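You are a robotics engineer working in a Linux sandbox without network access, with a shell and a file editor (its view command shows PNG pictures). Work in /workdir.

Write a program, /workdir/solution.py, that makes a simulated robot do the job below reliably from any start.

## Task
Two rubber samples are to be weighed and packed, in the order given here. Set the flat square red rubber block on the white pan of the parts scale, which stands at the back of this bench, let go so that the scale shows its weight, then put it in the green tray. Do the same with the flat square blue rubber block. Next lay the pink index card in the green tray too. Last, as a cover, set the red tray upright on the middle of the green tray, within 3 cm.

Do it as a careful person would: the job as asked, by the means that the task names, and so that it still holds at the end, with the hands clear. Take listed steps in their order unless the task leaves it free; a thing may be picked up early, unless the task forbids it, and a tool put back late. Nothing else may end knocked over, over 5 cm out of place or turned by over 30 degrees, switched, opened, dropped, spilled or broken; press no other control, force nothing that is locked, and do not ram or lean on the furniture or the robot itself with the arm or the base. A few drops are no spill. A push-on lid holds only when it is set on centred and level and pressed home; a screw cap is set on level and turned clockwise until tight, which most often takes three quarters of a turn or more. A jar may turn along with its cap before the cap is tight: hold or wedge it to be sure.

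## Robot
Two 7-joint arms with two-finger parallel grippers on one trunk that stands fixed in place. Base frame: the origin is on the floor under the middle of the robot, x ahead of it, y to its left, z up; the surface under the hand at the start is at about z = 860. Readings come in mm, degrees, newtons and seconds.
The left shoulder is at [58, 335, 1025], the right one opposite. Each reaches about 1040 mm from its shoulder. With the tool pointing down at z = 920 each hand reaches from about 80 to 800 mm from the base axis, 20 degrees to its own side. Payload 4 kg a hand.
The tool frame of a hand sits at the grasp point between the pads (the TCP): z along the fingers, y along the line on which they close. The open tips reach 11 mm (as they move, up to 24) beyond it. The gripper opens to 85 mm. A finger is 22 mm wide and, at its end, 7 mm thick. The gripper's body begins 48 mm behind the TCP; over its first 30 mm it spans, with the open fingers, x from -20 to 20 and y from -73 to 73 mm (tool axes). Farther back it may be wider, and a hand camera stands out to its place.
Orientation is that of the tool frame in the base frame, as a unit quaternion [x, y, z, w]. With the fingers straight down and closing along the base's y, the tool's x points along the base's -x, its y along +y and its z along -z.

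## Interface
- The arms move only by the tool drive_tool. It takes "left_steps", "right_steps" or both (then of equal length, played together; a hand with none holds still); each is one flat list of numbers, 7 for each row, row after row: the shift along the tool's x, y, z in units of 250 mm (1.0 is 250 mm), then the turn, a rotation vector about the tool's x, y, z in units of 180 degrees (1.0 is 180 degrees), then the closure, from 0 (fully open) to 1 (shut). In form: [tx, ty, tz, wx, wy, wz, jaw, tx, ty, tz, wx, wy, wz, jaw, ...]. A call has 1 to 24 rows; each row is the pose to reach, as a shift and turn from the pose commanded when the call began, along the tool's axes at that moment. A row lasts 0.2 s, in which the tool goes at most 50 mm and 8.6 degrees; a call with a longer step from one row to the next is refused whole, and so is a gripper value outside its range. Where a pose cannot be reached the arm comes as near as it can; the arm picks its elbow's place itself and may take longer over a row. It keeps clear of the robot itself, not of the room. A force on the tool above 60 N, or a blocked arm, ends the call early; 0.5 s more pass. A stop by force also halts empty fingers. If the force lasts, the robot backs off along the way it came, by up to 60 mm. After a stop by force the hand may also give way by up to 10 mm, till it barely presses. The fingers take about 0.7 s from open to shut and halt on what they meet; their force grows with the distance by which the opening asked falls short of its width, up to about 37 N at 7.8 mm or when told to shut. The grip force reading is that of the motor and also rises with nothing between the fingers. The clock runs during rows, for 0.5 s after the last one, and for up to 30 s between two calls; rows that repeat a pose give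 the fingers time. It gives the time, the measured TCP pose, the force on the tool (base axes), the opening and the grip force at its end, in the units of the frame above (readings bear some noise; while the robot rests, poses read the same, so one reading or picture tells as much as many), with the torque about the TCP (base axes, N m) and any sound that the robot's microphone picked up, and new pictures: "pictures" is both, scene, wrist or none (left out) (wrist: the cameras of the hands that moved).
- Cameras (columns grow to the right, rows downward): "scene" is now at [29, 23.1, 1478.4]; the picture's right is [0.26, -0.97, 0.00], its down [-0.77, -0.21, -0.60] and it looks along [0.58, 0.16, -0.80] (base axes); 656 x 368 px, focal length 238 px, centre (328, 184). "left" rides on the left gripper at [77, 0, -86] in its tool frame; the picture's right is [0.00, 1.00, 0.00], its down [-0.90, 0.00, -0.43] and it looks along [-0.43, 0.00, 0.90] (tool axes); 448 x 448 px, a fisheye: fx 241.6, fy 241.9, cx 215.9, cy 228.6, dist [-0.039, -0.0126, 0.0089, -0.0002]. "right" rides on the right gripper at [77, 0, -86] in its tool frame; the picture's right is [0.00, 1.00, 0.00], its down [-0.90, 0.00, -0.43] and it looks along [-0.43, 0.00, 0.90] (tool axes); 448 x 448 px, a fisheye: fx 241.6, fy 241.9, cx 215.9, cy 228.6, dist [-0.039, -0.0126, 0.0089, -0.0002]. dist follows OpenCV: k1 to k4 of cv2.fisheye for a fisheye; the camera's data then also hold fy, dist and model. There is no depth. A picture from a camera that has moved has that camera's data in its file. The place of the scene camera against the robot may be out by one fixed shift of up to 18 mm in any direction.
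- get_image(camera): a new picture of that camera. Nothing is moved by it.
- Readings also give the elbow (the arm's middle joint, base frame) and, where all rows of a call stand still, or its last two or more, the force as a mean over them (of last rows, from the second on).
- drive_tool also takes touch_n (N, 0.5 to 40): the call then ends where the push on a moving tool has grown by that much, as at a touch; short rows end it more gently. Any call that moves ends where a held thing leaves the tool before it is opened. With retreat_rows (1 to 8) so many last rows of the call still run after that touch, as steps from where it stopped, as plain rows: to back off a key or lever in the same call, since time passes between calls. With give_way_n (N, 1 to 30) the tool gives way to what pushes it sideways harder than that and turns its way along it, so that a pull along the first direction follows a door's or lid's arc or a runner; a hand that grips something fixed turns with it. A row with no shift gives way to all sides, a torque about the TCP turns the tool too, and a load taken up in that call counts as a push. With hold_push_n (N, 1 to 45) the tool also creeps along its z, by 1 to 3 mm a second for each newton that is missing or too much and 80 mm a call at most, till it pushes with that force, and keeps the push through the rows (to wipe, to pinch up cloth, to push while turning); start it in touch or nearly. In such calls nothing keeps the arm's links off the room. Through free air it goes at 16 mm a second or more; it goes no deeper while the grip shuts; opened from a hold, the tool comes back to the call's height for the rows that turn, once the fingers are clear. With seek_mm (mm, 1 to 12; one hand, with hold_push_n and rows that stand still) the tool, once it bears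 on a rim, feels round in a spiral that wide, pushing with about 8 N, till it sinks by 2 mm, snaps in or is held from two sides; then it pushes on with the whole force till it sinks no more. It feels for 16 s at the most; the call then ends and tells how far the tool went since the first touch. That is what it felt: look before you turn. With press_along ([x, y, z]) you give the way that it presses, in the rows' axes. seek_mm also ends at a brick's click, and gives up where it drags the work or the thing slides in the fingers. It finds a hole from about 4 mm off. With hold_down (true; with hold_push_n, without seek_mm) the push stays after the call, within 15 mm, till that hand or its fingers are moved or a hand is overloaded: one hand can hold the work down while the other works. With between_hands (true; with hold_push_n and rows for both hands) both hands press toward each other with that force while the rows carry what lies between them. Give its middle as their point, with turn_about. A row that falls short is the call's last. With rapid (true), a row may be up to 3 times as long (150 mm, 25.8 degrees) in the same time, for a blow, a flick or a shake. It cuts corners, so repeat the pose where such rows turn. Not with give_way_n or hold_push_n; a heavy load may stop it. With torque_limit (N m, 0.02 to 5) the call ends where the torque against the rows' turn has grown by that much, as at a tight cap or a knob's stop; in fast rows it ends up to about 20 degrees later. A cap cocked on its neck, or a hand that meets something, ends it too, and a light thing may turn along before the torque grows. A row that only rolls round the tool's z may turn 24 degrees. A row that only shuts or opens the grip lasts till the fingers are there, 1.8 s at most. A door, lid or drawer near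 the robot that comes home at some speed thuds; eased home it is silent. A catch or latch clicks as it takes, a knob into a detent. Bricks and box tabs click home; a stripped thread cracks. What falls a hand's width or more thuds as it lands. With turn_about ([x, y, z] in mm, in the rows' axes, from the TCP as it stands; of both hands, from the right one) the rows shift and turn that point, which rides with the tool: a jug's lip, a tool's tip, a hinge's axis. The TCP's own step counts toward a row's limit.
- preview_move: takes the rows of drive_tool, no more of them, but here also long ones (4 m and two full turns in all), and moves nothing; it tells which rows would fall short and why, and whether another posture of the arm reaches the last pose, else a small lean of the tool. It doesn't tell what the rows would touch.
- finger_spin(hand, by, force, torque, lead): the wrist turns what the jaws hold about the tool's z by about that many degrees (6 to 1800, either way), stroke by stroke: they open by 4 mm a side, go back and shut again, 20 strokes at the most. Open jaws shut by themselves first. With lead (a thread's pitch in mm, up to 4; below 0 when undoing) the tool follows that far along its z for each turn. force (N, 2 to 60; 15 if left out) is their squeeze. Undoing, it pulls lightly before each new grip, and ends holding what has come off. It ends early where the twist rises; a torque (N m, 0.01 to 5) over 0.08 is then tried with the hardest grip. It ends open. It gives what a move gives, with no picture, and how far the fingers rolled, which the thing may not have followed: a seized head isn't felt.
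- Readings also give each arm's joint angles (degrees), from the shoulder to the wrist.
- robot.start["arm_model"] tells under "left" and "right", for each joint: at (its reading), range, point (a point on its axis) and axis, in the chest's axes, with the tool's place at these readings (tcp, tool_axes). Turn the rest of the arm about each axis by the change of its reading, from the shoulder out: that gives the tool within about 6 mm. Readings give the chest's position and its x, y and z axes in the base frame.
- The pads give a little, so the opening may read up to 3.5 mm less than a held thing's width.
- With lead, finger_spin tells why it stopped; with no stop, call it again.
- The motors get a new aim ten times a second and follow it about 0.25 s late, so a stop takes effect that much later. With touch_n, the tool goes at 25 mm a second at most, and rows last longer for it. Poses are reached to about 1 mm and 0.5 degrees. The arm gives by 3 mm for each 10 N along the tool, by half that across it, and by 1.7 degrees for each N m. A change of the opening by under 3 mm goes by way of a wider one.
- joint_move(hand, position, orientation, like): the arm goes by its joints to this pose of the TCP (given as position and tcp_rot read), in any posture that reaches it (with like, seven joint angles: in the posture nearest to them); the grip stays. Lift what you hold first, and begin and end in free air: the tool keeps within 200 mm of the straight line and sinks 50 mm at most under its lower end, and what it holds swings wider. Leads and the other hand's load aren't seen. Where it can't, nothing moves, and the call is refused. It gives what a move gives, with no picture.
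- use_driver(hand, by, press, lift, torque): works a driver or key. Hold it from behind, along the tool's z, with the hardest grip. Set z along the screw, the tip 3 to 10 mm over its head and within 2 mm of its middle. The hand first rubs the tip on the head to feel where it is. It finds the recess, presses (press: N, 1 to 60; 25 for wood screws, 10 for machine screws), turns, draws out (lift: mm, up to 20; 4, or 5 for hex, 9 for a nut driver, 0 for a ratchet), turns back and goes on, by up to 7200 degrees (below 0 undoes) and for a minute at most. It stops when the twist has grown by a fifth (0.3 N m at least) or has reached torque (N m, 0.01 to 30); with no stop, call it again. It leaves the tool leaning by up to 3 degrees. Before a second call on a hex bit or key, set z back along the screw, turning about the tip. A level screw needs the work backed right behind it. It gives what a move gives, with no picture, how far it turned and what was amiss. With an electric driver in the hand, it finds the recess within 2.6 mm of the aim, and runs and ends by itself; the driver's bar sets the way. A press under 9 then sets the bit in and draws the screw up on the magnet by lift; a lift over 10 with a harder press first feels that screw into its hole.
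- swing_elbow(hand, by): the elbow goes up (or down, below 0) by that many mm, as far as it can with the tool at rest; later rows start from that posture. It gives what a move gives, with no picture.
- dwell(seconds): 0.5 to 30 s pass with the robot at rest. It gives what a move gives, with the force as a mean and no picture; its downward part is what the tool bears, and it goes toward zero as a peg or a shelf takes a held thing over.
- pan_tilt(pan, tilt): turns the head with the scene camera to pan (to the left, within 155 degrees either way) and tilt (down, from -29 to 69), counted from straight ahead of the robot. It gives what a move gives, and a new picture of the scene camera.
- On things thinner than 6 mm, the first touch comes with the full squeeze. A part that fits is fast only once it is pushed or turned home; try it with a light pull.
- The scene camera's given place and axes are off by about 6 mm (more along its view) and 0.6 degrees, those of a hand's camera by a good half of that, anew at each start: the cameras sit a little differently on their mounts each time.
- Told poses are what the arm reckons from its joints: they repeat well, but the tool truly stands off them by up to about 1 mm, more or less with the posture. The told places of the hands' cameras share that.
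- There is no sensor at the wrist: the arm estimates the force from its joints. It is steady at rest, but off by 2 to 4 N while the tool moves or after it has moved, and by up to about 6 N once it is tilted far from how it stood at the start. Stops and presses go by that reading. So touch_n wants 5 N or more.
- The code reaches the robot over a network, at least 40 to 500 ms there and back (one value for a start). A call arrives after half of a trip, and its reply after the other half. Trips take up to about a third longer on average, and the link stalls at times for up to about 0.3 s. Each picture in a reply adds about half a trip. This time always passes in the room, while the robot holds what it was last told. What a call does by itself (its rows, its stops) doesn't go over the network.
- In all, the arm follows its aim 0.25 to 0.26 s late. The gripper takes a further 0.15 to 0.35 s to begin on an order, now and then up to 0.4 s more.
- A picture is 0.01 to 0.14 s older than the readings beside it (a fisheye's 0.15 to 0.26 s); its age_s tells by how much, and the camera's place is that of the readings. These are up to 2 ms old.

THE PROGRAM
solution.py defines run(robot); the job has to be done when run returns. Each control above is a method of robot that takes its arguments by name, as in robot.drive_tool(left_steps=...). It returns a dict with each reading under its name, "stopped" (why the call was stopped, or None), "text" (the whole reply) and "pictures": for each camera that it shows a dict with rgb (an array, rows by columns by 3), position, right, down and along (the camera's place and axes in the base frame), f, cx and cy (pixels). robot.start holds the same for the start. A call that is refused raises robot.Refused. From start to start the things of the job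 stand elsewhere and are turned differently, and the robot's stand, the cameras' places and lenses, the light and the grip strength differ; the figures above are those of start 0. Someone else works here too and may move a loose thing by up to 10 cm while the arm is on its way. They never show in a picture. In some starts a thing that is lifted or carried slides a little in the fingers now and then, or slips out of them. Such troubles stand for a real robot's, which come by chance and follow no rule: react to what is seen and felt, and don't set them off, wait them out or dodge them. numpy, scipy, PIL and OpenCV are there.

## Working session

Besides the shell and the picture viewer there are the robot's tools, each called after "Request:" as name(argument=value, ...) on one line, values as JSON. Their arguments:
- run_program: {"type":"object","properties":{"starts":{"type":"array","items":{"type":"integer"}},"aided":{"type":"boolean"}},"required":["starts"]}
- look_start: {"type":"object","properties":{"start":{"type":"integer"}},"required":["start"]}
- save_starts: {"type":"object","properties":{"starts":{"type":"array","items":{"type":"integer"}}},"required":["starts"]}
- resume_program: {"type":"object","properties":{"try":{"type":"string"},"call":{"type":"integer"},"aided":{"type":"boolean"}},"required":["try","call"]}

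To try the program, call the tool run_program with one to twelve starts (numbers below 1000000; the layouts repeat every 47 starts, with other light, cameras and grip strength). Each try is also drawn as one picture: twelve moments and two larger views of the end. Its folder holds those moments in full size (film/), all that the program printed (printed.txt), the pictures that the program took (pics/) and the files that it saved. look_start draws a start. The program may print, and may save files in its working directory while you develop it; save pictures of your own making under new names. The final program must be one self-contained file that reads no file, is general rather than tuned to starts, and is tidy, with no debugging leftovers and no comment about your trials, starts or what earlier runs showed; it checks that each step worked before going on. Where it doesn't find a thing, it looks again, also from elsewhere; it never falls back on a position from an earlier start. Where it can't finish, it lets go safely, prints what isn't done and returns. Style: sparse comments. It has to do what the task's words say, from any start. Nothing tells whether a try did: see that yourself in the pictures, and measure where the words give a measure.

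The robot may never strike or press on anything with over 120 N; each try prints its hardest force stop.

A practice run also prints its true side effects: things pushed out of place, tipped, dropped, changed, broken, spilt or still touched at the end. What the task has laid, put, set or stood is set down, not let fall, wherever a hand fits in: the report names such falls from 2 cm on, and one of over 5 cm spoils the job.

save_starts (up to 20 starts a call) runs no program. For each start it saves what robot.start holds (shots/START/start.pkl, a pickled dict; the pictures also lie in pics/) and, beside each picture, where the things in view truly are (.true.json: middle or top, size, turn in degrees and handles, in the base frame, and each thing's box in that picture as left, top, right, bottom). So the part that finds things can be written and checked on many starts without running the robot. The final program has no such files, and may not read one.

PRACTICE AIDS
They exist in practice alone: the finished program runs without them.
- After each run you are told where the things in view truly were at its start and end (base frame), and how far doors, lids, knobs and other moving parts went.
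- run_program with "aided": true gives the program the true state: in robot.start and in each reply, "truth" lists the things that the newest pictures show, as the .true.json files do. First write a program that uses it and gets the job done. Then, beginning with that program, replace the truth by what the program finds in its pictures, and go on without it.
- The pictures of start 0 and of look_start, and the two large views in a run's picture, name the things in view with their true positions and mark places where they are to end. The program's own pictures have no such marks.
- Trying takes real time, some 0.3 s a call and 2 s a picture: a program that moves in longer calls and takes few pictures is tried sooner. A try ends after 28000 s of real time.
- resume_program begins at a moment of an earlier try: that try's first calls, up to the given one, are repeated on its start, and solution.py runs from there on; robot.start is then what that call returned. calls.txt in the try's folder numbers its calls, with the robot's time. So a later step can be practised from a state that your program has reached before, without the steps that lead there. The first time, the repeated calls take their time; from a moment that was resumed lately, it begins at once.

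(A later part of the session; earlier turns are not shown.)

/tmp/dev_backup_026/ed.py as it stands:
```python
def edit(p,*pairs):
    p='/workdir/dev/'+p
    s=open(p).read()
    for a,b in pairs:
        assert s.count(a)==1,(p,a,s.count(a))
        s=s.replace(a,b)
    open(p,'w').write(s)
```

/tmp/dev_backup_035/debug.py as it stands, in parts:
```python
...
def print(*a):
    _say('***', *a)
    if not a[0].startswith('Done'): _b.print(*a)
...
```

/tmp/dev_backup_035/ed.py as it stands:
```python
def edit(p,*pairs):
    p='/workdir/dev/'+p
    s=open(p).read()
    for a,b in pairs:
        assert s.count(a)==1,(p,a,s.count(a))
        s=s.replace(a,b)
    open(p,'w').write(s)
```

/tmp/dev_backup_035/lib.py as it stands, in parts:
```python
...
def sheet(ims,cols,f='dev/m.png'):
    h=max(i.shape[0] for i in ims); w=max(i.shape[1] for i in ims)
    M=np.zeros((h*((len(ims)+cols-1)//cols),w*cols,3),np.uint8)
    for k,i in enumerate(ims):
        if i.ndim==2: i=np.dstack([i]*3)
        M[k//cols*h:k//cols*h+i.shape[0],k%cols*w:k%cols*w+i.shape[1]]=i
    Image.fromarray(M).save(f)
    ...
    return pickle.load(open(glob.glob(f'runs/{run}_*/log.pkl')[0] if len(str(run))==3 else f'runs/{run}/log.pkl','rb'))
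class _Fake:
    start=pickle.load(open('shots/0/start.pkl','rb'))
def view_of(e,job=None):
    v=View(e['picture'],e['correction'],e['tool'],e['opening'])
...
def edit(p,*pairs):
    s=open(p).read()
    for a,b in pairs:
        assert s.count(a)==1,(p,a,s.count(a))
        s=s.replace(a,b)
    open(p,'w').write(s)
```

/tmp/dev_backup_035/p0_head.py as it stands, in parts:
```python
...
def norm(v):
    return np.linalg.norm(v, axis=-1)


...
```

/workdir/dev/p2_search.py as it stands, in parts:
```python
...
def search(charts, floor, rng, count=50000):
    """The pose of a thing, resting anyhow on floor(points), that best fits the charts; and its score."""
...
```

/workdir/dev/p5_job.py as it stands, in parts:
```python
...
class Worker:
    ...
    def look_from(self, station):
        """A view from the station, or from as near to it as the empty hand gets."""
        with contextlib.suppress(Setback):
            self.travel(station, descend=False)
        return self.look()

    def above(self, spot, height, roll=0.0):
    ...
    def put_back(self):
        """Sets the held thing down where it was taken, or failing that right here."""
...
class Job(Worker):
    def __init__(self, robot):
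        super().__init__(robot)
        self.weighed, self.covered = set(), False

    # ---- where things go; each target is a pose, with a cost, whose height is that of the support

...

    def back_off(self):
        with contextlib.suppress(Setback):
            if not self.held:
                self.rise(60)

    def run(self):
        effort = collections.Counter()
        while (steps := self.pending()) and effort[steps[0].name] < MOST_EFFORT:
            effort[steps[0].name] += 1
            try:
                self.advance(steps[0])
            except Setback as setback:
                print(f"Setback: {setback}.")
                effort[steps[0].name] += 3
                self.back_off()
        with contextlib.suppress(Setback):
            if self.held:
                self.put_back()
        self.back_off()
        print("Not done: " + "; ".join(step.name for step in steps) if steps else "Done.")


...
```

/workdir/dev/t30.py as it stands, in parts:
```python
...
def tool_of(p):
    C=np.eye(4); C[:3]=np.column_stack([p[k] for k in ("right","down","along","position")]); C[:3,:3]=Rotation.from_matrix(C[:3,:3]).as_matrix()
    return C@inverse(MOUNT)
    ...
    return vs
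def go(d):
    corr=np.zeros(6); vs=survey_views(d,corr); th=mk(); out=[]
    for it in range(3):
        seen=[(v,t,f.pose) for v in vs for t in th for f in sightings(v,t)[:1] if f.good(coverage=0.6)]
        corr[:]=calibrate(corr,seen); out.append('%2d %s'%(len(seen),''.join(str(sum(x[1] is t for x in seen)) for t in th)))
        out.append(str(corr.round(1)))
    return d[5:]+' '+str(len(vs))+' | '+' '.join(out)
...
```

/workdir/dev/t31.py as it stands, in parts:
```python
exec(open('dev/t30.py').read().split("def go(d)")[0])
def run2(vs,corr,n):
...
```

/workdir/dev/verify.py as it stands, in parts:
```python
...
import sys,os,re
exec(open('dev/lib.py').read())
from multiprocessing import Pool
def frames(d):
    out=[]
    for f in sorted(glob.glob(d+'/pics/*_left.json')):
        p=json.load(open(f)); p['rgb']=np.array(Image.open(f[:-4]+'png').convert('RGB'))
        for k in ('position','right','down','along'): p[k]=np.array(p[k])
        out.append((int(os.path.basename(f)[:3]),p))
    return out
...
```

```bash
cd /workdir && cat > /tmp/dbg.py <<'E'
import sys; sys.argv=['x']
exec(open('dev/t30.py').read().split("def go(d)")[0])
ims=[]
for d,lo,hi in (('runs/037_start2002',219,305),('runs/037_start2007',170,262)):
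    last=None;k=0
    for n,p in frames(d):
        T=tool_of(p)
        if lo<n<hi and (last is None or norm(T[:3,3]-last)>3) and k<12:
            im=cv2.resize(p['rgb'][110:410,66:366],(220,220),interpolation=cv2.INTER_AREA).copy(); k+=1
            cv2.putText(im,'%d %s'%(n,T[:3,3].round().astype(int)),(2,12),0,0.42,(255,0,0),1); ims.append(im)
        last=T[:3,3]
    ims+= [np.zeros((220,220,3),np.uint8)]*(-len(ims)%6)
sheet(ims,6)
E
python3 /tmp/dbg.py
```

```text
(no output)
```

View /workdir/dev/m.png

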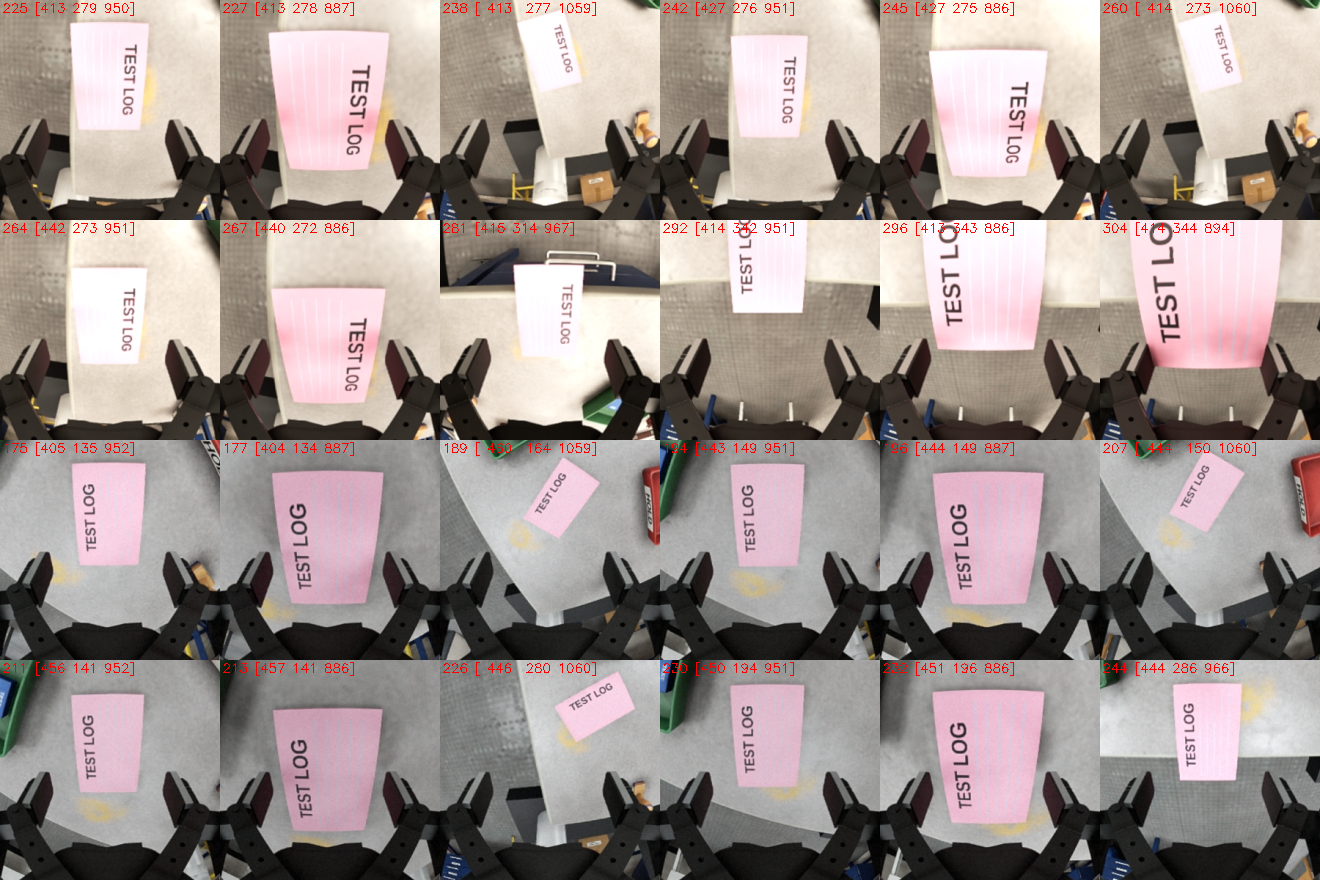

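```bash
cd /workdir && python3 - <<'E'
import glob,re
rows=[]
for f in sorted(glob.glob('runs/0[123]*/dev.txt')):
    L=open(f).read().split('\n'); fl=False
    for i,l in enumerate(L):
        if ' grasp index card' in l: fl='flush' in l; g=l
        m=re.search(r'lower ends ([-\d.]+) (\[.*?\])',l)
        if m and fl:
            fl=False; nxt=L[i+1:i+9]; res='ok'
            for x in nxt:
                if 'track index card' in x: break
                if 'did not get hold' in x: res='MISS'; break
                if 'slipped' in x or 'left the tool' in x: res='LOST'; break
            rows.append((float(m[1]),res,m[2],f[5:-8],re.search(r'\(.*?\)',g)[0]))
rows.sort()
print(len(rows)); print(' '.join('%.1f%s'%(r[0],'' if r[1]=='ok' else ':'+r[1]) for r in rows))
for r in rows:
    if r[1]!='ok': print(r)
E
```

```text
80
-4.5:MISS -4.4 -4.4 -4.4 -4.2 -4.1:LOST -4.1 -4.1 -4.1 -4.0:LOST -4.0 -4.0 -4.0 -4.0 -3.9 -3.9 -3.9 -3.9 -3.9 -3.9 -3.9 -3.9 -3.9 -3.8:LOST -3.8:MISS -3.8 -3.8 -3.8 -3.7 -3.7 -3.7 -3.7 -3.7 -3.7 -3.7 -3.7 -3.7 -3.6 -3.6 -3.6 -3.6 -3.6 -3.6 -3.6 -3.6 -3.5:LOST -3.5:LOST -3.5 -3.5 -3.5 -3.5 -3.5 -3.5 -3.5 -3.5 -3.4:LOST -3.4 -3.4 -3.4 -3.4 -3.4 -3.4 -3.3:LOST -3.3 -3.3 -3.3 -3.2 -3.1 -3.0 -2.7 -1.0:MISS -0.9:MISS -0.8:MISS -0.5:MISS -0.4 0.2 25.3:MISS 25.3:MISS 25.4:MISS 26.9:MISS
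(-4.5, 'MISS', '[0.2, -1.4, 2.2]', '031_start965', '(577.4,117.0,874.6 y-80.6 t0.0)')
(-4.1, 'LOST', '[0.2, -1.0, 1.7]', '038_start2006', '(420.5,266.0,874.6 y32.1 t0.0)')
(-4.0, 'LOST', '[-1.3, -0.6, 1.0]', '021_start983', '(501.6,167.0,874.6 y18.8 t0.0)')
(-3.8, 'LOST', '[-1.0, -0.7, 0.0]', '021_start944', '(422.8,260.1,874.6 y-26.1 t0.0)')
(-3.8, 'MISS', '[0.1, 0.2, 1.0]', '029_start956', '(565.2,191.7,874.6 y-86.9 t0.0)')
(-3.5, 'LOST', '[-0.6, -0.9, 0.1]', '031_start967', '(469.2,264.0,874.6 y-12.8 t0.0)')
(-3.5, 'LOST', '[0.8, 0.0, 1.0]', '035_start980', '(530.8,162.0,874.6 y37.7 t0.0)')
(-3.4, 'LOST', '[-1.0, 2.0, 1.7]', '031_start963', '(447.0,195.1,874.6 y-80.5 t0.0)')
(-3.3, 'LOST', '[-1.5, -0.6, 1.2]', '012_start3', '(368.1,127.6,874.6 y7.4 t0.0)')
(-1.0, 'MISS', '[0.6, 0.4, 2.2]', '022_start956', '(578.7,206.7,874.6 y-90.0 t0.0)')
(-0.9, 'MISS', '[1.4, -1.2, 1.8]', '022_start956', '(567.1,182.7,874.6 y-90.1 t0.0)')
(-0.8, 'MISS', '[1.7, -0.4, -0.1]', '022_start956', '(589.0,181.3,874.6 y-87.0 t0.0)')
(-0.5, 'MISS', '[1.3, 0.6, 0.8]', '022_start956', '(585.0,193.3,874.6 y-86.9 t0.0)')
(25.3, 'MISS', '[0.3, 0.1, 1.9]', '022_start956', '(596.6,152.0,876.5 y-87.7 t12.0)')
(25.3, 'MISS', '[0.8, -1.3, 3.1]', '022_start956', '(573.7,153.4,876.5 y-89.7 t12.0)')
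(25.4, 'MISS', '[0.7, 1.2, 2.5]', '022_start956', '(551.8,154.6,876.5 y-93.9 t12.0)')
(26.9, 'MISS', '[1.3, 1.3, 2.1]', '022_start956', '(559.3,156.0,874.6 y-92.6 t0.0)')
```

```bash
cd /workdir && grep -n dwell runs/037_start2002/calls.txt; awk 'NR>=186 && NR<=245{printf "%s:%s:%s  ",$1,$2,substr($4,1,5)}' runs/037_start2002/calls.txt; echo; ls runs/037_start2002/pics | grep left.png | cut -c1-3 | awk '$1>205 && $1<275' | tr '\n' ' '
```

```text
84:84 134.7 s dwell
148:148 240.7 s dwell
186:297.1:drive  187:298.3:drive  188:299.5:drive  189:300.4:previ  190:302.4:drive  191:306.1:drive  192:307.1:drive  193:309.6:drive  194:310.6:drive  195:312.2:drive  196:313.6:drive  197:316.2:drive  198:318.5:drive  199:321.1:drive  200:323.3:drive  201:325.2:drive  202:326.6:drive  203:328.9:drive  204:329.9:drive  205:330.9:previ  206:332.3:drive  207:335.0:drive  208:336.0:drive  209:338.5:drive  210:339.4:drive  211:340.6:drive  212:341.8:drive  213:343.0:drive  214:344.1:drive  215:345.8:drive  216:347.2:drive  217:349.8:drive  218:352.2:drive  219:354.8:drive  220:356.8:drive  221:358.8:drive  222:360.2:drive  223:362.5:drive  224:363.4:drive  225:364.5:previ  226:365.9:drive  227:368.6:drive  228:369.5:drive  229:370.7:drive  230:373.2:drive  231:374.1:drive  232:375.8:drive  233:377.2:drive  234:379.6:drive  235:381.4:drive  236:381.7:previ  237:385.2:drive  238:388.4:drive  239:390.0:drive  240:391.7:drive  241:393.9:drive  242:395.9:drive  243:396.9:drive  244:398.1:drive  245:399.2:drive  
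207 208 218 219 220 225 227 238 242 245 246 247 248 249 260 264 265 267 
```

```bash
cd /workdir && cat > solution.py <<'E'
def run(robot):
    s = robot.start
    print({k: s[k] for k in s if k.startswith('left_') or k in ('stopped', 'time')})
    for _ in range(2):
        r = robot.drive_tool(left_steps=[0, 0, 0, 0, 0, 0, 1 - 66 / 85] * 3, pictures='wrist')
        print(r['left_position'], r['left_opening'], r['left_grasp_force'], r['left_contact_force'], r['stopped'])
E
```

```text
(no output)
```

Request:
resume_program(try="037_start2002", call=198)

```text
start 2002: the program ran to its end; ended at 322 s after 2 calls; force stops 0; side effects: test card is still touched; picture: runs/039_start2002/film.png
truly, at the start (base frame, mm): rubber sample middle [840.0, 185.0, 868.0], turned -97.0 degrees; parts scale pan top [485.0, -255.0, 898.0], turned 180.0 degrees; green parts tray middle [573.0, 92.0, 877.0], turned -37.0 degrees; rubber sample middle [394.0, 110.0, 868.0], turned 141.0 degrees; index card middle [415.0, 277.0, 861.0], turned -173.0 degrees; red parts tray middle [363.0, -74.0, 877.0], turned -10.0 degrees; parts scale power switch middle [358.0, -188.0, 927.0], turned to 44.0 degrees (shut 0.0, open 44.0); parts scale tare button middle [305.0, -189.0, 917.0], slid to -0.0 (shut 0.0, open 3.0); parts scale load cell middle [485.0, -255.0, 895.0], slid to 0.0 (shut -1.0, open 4.0); parts scale hold button middle [252.0, -189.0, 917.0], slid to -0.0 (shut 0.0, open 3.0); rubber stamp middle [240.0, 100.0, 899.0], turned 180.0 degrees; servo tester pulse dial middle [693.0, -186.0, 921.0], turned to 0.0 degrees (shut 0.0, open 100.0); nose cone middle [195.0, -40.0, 897.0], turned 177.0 degrees; servo middle [715.0, -50.0, 878.0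], turned 175.0 degrees; parts scale cord middle [295.0, -414.0, 874.0]; servo tester power switch middle [773.0, -180.0, 920.0], turned to -0.0 degrees (shut 0.0, open 44.0)
truly, at the end (base frame, mm): rubber sample middle [599.0, 72.0, 872.0], turned -127.0 degrees; parts scale pan top [485.0, -255.0, 898.0], turned 180.0 degrees; green parts tray middle [573.0, 92.0, 877.0], turned -37.0 degrees; rubber sample middle [547.0, 112.0, 872.0], turned 142.0 degrees; index card middle [417.0, 274.0, 861.0], turned -173.0 degrees; red parts tray middle [363.0, -74.0, 877.0], turned -10.0 degrees; rubber stamp middle [240.0, 100.0, 899.0], turned 180.0 degrees; parts scale plug middle [285.0, -496.0, 960.0], turned 180.0 degrees; parts scale cord middle [295.0, -414.0, 874.0]; nose cone middle [195.0, -40.0, 897.0], turned 177.0 degrees; servo middle [715.0, -50.0, 878.0], turned 175.0 degrees
truly, parts that move: parts scale power switch turns from 0 (shut) to 44 (open) degrees: 44 at the start, 44 to 44 on the way, 44 at the end; parts scale tare button slides from 0 (shut) to 3 (open) mm: -0 at the start, -0 to -0 on the way, -0 at the end; parts scale load cell slides from -1 (shut) to 4 (open) mm: 0 at the start, 0 to 0.3 on the way, -0 at the end; parts scale hold button slides from 0 (shut) to 3 (open) mm: -0 at the start, -0 to -0 on the way, -0 at the end; servo tester pulse dial turns from 0 (shut) to 100 (open) degrees: 0 at the start, 0 to 0 on the way, 0 at the end; servo tester power switch turns from 0 (shut) to 44 (open) degrees: -0 at the start, -0 to -0 on the way, -0 at the end; hardness tester ram slides from 0 (shut) to 46 (open) mm: 0 at the start, 0 to 0 on the way, 0 at the end; hardness tester lever turns from 0 (shut) to 72 (open) degrees: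 -0 at the start, -0 to -0 on the way, -0 at the end
{'stopped': None, 'time': 318.5, 'left_position': [415.8, 278.3, 877.6], 'left_tcp_rot': [0.998, 0.065, 0.004, 0.007], 'left_contact_force': [0.1, 2.0, 15.7], 'left_mean force': [0.4, 2.02, 12.22], 'left_moment': [-0.41, 0.59, -0.12], 'left_opening': 69.6, 'left_grasp_force': 12.6, 'left_joint angles': [9.9, 20.1, 3.2, 117.7, -2.9, 41.7, -12.2], 'left_elbow': [204.1, 310.1, 1419.8]}
[416.2, 277.8, 877.5] 69.6 12.5 [2.0, 1.1, 16.1] None
[415.9, 277.1, 877.3] 69.1 12.6 [2.3, 0.1, 16.1] None
```

```bash
cd /workdir && python3 - <<'E'
exec(open('dev/ed.py').read())
edit('p5_job.py',
('''        self.weighed, self.covered = set(), False
''','''        self.weighed, self.covered = set(), False
        self.mishaps = Setback, robot.Refused, np.linalg.LinAlgError
'''),
('''    def back_off(self):
        with contextlib.suppress(Setback):
''','''    def back_off(self):
        with contextlib.suppress(*self.mishaps):
'''),
('''            except Setback as setback:
''','''            except self.mishaps as setback:
'''),
('''        with contextlib.suppress(Setback):
            if self.held:
                self.put_back()
''','''        with contextlib.suppress(*self.mishaps):
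            if self.held:
                self.put_back()
'''))
s=open('dev/lib.py').read()
s=s.replace("class _Fake:\n","class _Fake:\n    Refused=KeyError\n"); open('dev/lib.py','w').write(s)
E
./build.sh && cp solution.py dev/candidate_040.py && diff dev/candidate_037.py solution.py; grep -nE '#' solution.py | grep -v '\-\-\-\-' | cut -c1-150; md5sum solution.py
```

```text
485c485,486
<     seen = [(view, thing, T) for view, thing, T in seen if norm(T[:3, 3] - centres[thing]) < 16]
---
>     strays = [norm(T[:3, 3] - centres[thing]) for _, thing, T in seen]
>     seen = [sighting for sighting, stray in zip(seen, strays) if stray < max(16, 1.5 * np.median(strays))]
1664a1666
>         self.mishaps = Setback, robot.Refused, np.linalg.LinAlgError
1779c1781
<         with contextlib.suppress(Setback):
---
>         with contextlib.suppress(*self.mishaps):
1789c1791
<             except Setback as setback:
---
>             except self.mishaps as setback:
1793c1795
<         with contextlib.suppress(Setback):
---
>         with contextlib.suppress(*self.mishaps):
184:        foot = 3.5 if size[2] > 5 else 0  # the lowest part of a side is lost in its own shadow
188:        self.views = []  # the views in which a search found it
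221:GLARE = 228  # the bench's brightness from which on pale things begin to burn out
849:SLIDE_LAG = 7.0  # by which a dragged thing falls behind the fingertips
888:# Tool poses in the thing's frame before and after the fingers close; a flush grasp has the fingertips on the bench.
1159:# Tool coordinates from which the hand camera sees the whole work area, from all sides.
1165:STACK_HEIGHT = WALL + 16  # of a block's top in a tray
1182:        self.packed = {}  # what lies in the green tray: the tray's pose and its own when that was checked
1507:        if self.green_tray.contains(thing.foot):  # to press on it here would drag the tray along
1653:MOST_EFFORT = 45  # for one step; a move counts 1, a setback 3 more
a8dc2d63ed3ca3f9a9a57c2c8f45e220  solution.py
grep: warning: stray \ before -
grep: warning: stray \ before -
grep: warning: stray \ before -
```

```bash
cd /workdir && md5sum solution.py dev/candidate_040.py && wc -l solution.py && ls runs | tail -20 && cat dev/verify.py
```

```text
a8dc2d63ed3ca3f9a9a57c2c8f45e220  solution.py
a8dc2d63ed3ca3f9a9a57c2c8f45e220  dev/candidate_040.py
1803 solution.py
035_start979
035_start980
036_start19
036_start3
037_start2001
037_start2002
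037_start2003
037_start2004
037_start2005
037_start2006
037_start2007
037_start2008
037_start2009
037_start2010
037_start2011
037_start2012
038_start2002
038_start2006
038_start2007
039_start2002
# contact sheet from a clean run's own pictures: red on pan, blue on pan, both in tray, card in tray, end
import sys,os,re
exec(open('dev/lib.py').read())
from multiprocessing import Pool
def frames(d):
    out=[]
    for f in sorted(glob.glob(d+'/pics/*_left.json')):
        p=json.load(open(f)); p['rgb']=np.array(Image.open(f[:-4]+'png').convert('RGB'))
        for k in ('position','right','down','along'): p[k]=np.array(p[k])
        out.append((int(os.path.basename(f)[:3]),p))
    return out
def crop(v,P,half=95):
    c=v.project(np.array(P,float)); r=int(half*v.pixels_per_mm(np.array(P,float)))
    im=cv2.copyMakeBorder(v.raw.astype(np.uint8),300,300,300,300,cv2.BORDER_CONSTANT)
    x,y=(c+300).astype(int); return cv2.resize(im[y-r:y+r,x-r:x+r],(150,150),interpolation=cv2.INTER_AREA)
def one(d):
    red,blue,card,green,cover=mk(); fr=[(n,View(p,np.zeros(6))) for n,p in frames(d)[1:]]
    pan=next(T for n,v in fr for T in [find_pan(v)] if T is not None)[:3,3]
    top=np.median([s.pose[:3,3] for n,v in fr for s in sightings(v,green)[:1] if s.coverage>0.4],0)+(0,0,35)
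    def best(th,P,h,rad,lo,hi,sel=lambda v:True):
        c=[(s.score,n,v) for n,v in fr if lo<n<hi and 150<norm(v.camera[:3,3]-P)<330 and sel(v) for s in sightings(v,th,h) if norm(s.pose[:2,3]-P[:2])<rad]
        return max(c,key=lambda x:x[0]) if c else (0,-1,None)
    a=best(red,pan,PAN_TOP,45,0,999); b=best(blue,pan,PAN_TOP,45,0,999)
    c=best(blue,top,BENCH+4,60,b[1],999); e=best(card,top,BENCH+20,20,c[1],999,lambda v:v.project(top)[1]>120 and abs(v.project(top)[0]-216)<70)
    ims=[]
    for (s,n,v),P in zip((a,b,c,e,(1,*fr[-1])),(pan,pan,top-(0,0,20),top-(0,0,20),top)):
        im=crop(v,P) if v else np.zeros((150,150,3),np.uint8)
        cv2.putText(im,'%s #%d'%(d.split('start')[1],n),(2,12),0,0.4,(255,255,0),1); ims.append(im)
    return ims
if __name__=='__main__':
    with Pool(4) as p: r=p.map(one,sys.argv[1:])
    sheet([i for x in r for i in x],10)
```

Request:
run_program(starts=[2013])

```text
start 2013: the program ran to its end; ended at 323 s after 182 calls; force stops 0; side effects: none; picture: runs/040_start2013/film.png
truly, at the start (base frame, mm): rubber sample middle [877.0, 176.0, 868.0], turned -132.0 degrees; parts scale pan top [535.0, -205.0, 898.0], turned 180.0 degrees; green parts tray middle [646.0, 112.0, 877.0], turned 83.0 degrees; rubber sample middle [329.0, 225.0, 868.0], turned -147.0 degrees; index card middle [514.0, 294.0, 861.0], turned -123.0 degrees; red parts tray middle [464.0, 86.0, 877.0], turned 60.0 degrees; parts scale power switch middle [408.0, -138.0, 927.0], turned to 44.0 degrees (shut 0.0, open 44.0); parts scale tare button middle [355.0, -139.0, 917.0], slid to -0.0 (shut 0.0, open 3.0); parts scale hold button middle [302.0, -139.0, 917.0], slid to -0.0 (shut 0.0, open 3.0); parts scale load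 cell middle [535.0, -205.0, 895.0], slid to 0.0 (shut -1.0, open 4.0); nose cone middle [258.0, 10.0, 897.0], turned 177.0 degrees; rubber stamp middle [290.0, 150.0, 899.0], turned 180.0 degrees; servo tester pulse dial middle [743.0, -136.0, 921.0], turned to 0.0 degrees (shut 0.0, open 100.0); parts scale cord middle [345.0, -364.0, 874.0]; servo middle [778.0, 0.0, 878.0], turned 175.0 degrees; parts scale plug middle [335.0, -446.0, 960.0], turned 180.0 degrees
truly, at the end (base frame, mm): parts scale pan top [535.0, -205.0, 898.0], turned 180.0 degrees; green parts tray middle [646.0, 112.0, 877.0], turned 83.0 degrees; red parts tray middle [648.0, 111.0, 912.0], turned 84.0 degrees; parts scale plug middle [335.0, -446.0, 960.0], turned 180.0 degrees; servo middle [778.0, 0.0, 878.0], turned 175.0 degrees; servo middle [858.0, 0.0, 878.0], turned -173.0 degrees; servo tester pulse dial middle [743.0, -136.0, 921.0], turned to 0.0 degrees (shut 0.0, open 100.0); servo middle [938.0, 0.0, 878.0], turned -178.0 degrees; parts scale cord middle [345.0, -364.0, 874.0]; rubber stamp middle [290.0, 150.0, 899.0], turned 180.0 degrees; parts scale power switch middle [408.0, -138.0, 927.0], turned to 44.0 degrees (shut 0.0, open 44.0); servo tester middle [820.0, -180.0, 920.0], turned 180.0 degrees; parts scale load cell middle [535.0, -205.0, 895.0], slid to -0.0 (shut -1.0, open 4.0)
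truly, parts that move: parts scale power switch turns from 0 (shut) to 44 (open) degrees: 44 at the start, 44 to 44 on the way, 44 at the end; parts scale tare button slides from 0 (shut) to 3 (open) mm: -0 at the start, -0 to -0 on the way, -0 at the end; parts scale hold button slides from 0 (shut) to 3 (open) mm: -0 at the start, -0 to -0 on the way, -0 at the end; parts scale load cell slides from -1 (shut) to 4 (open) mm: 0 at the start, 0 to 0.2 on the way, -0 at the end; servo tester pulse dial turns from 0 (shut) to 100 (open) degrees: 0 at the start, 0 to 0 on the way, 0 at the end; servo tester power switch turns from 0 (shut) to 44 (open) degrees: -0 at the start, -0 to -0 on the way, -0 at the end; servo tester pointer turns from -50 (shut) to 50 (open) degrees: 0 at the start, 0 to 0 on the way, 0 at the end; hardness tester zero button slides from 0 (shut) to 3 (open) mm: -0 at the start, -0 to -0 on the way, -0 at the end
Done.
```

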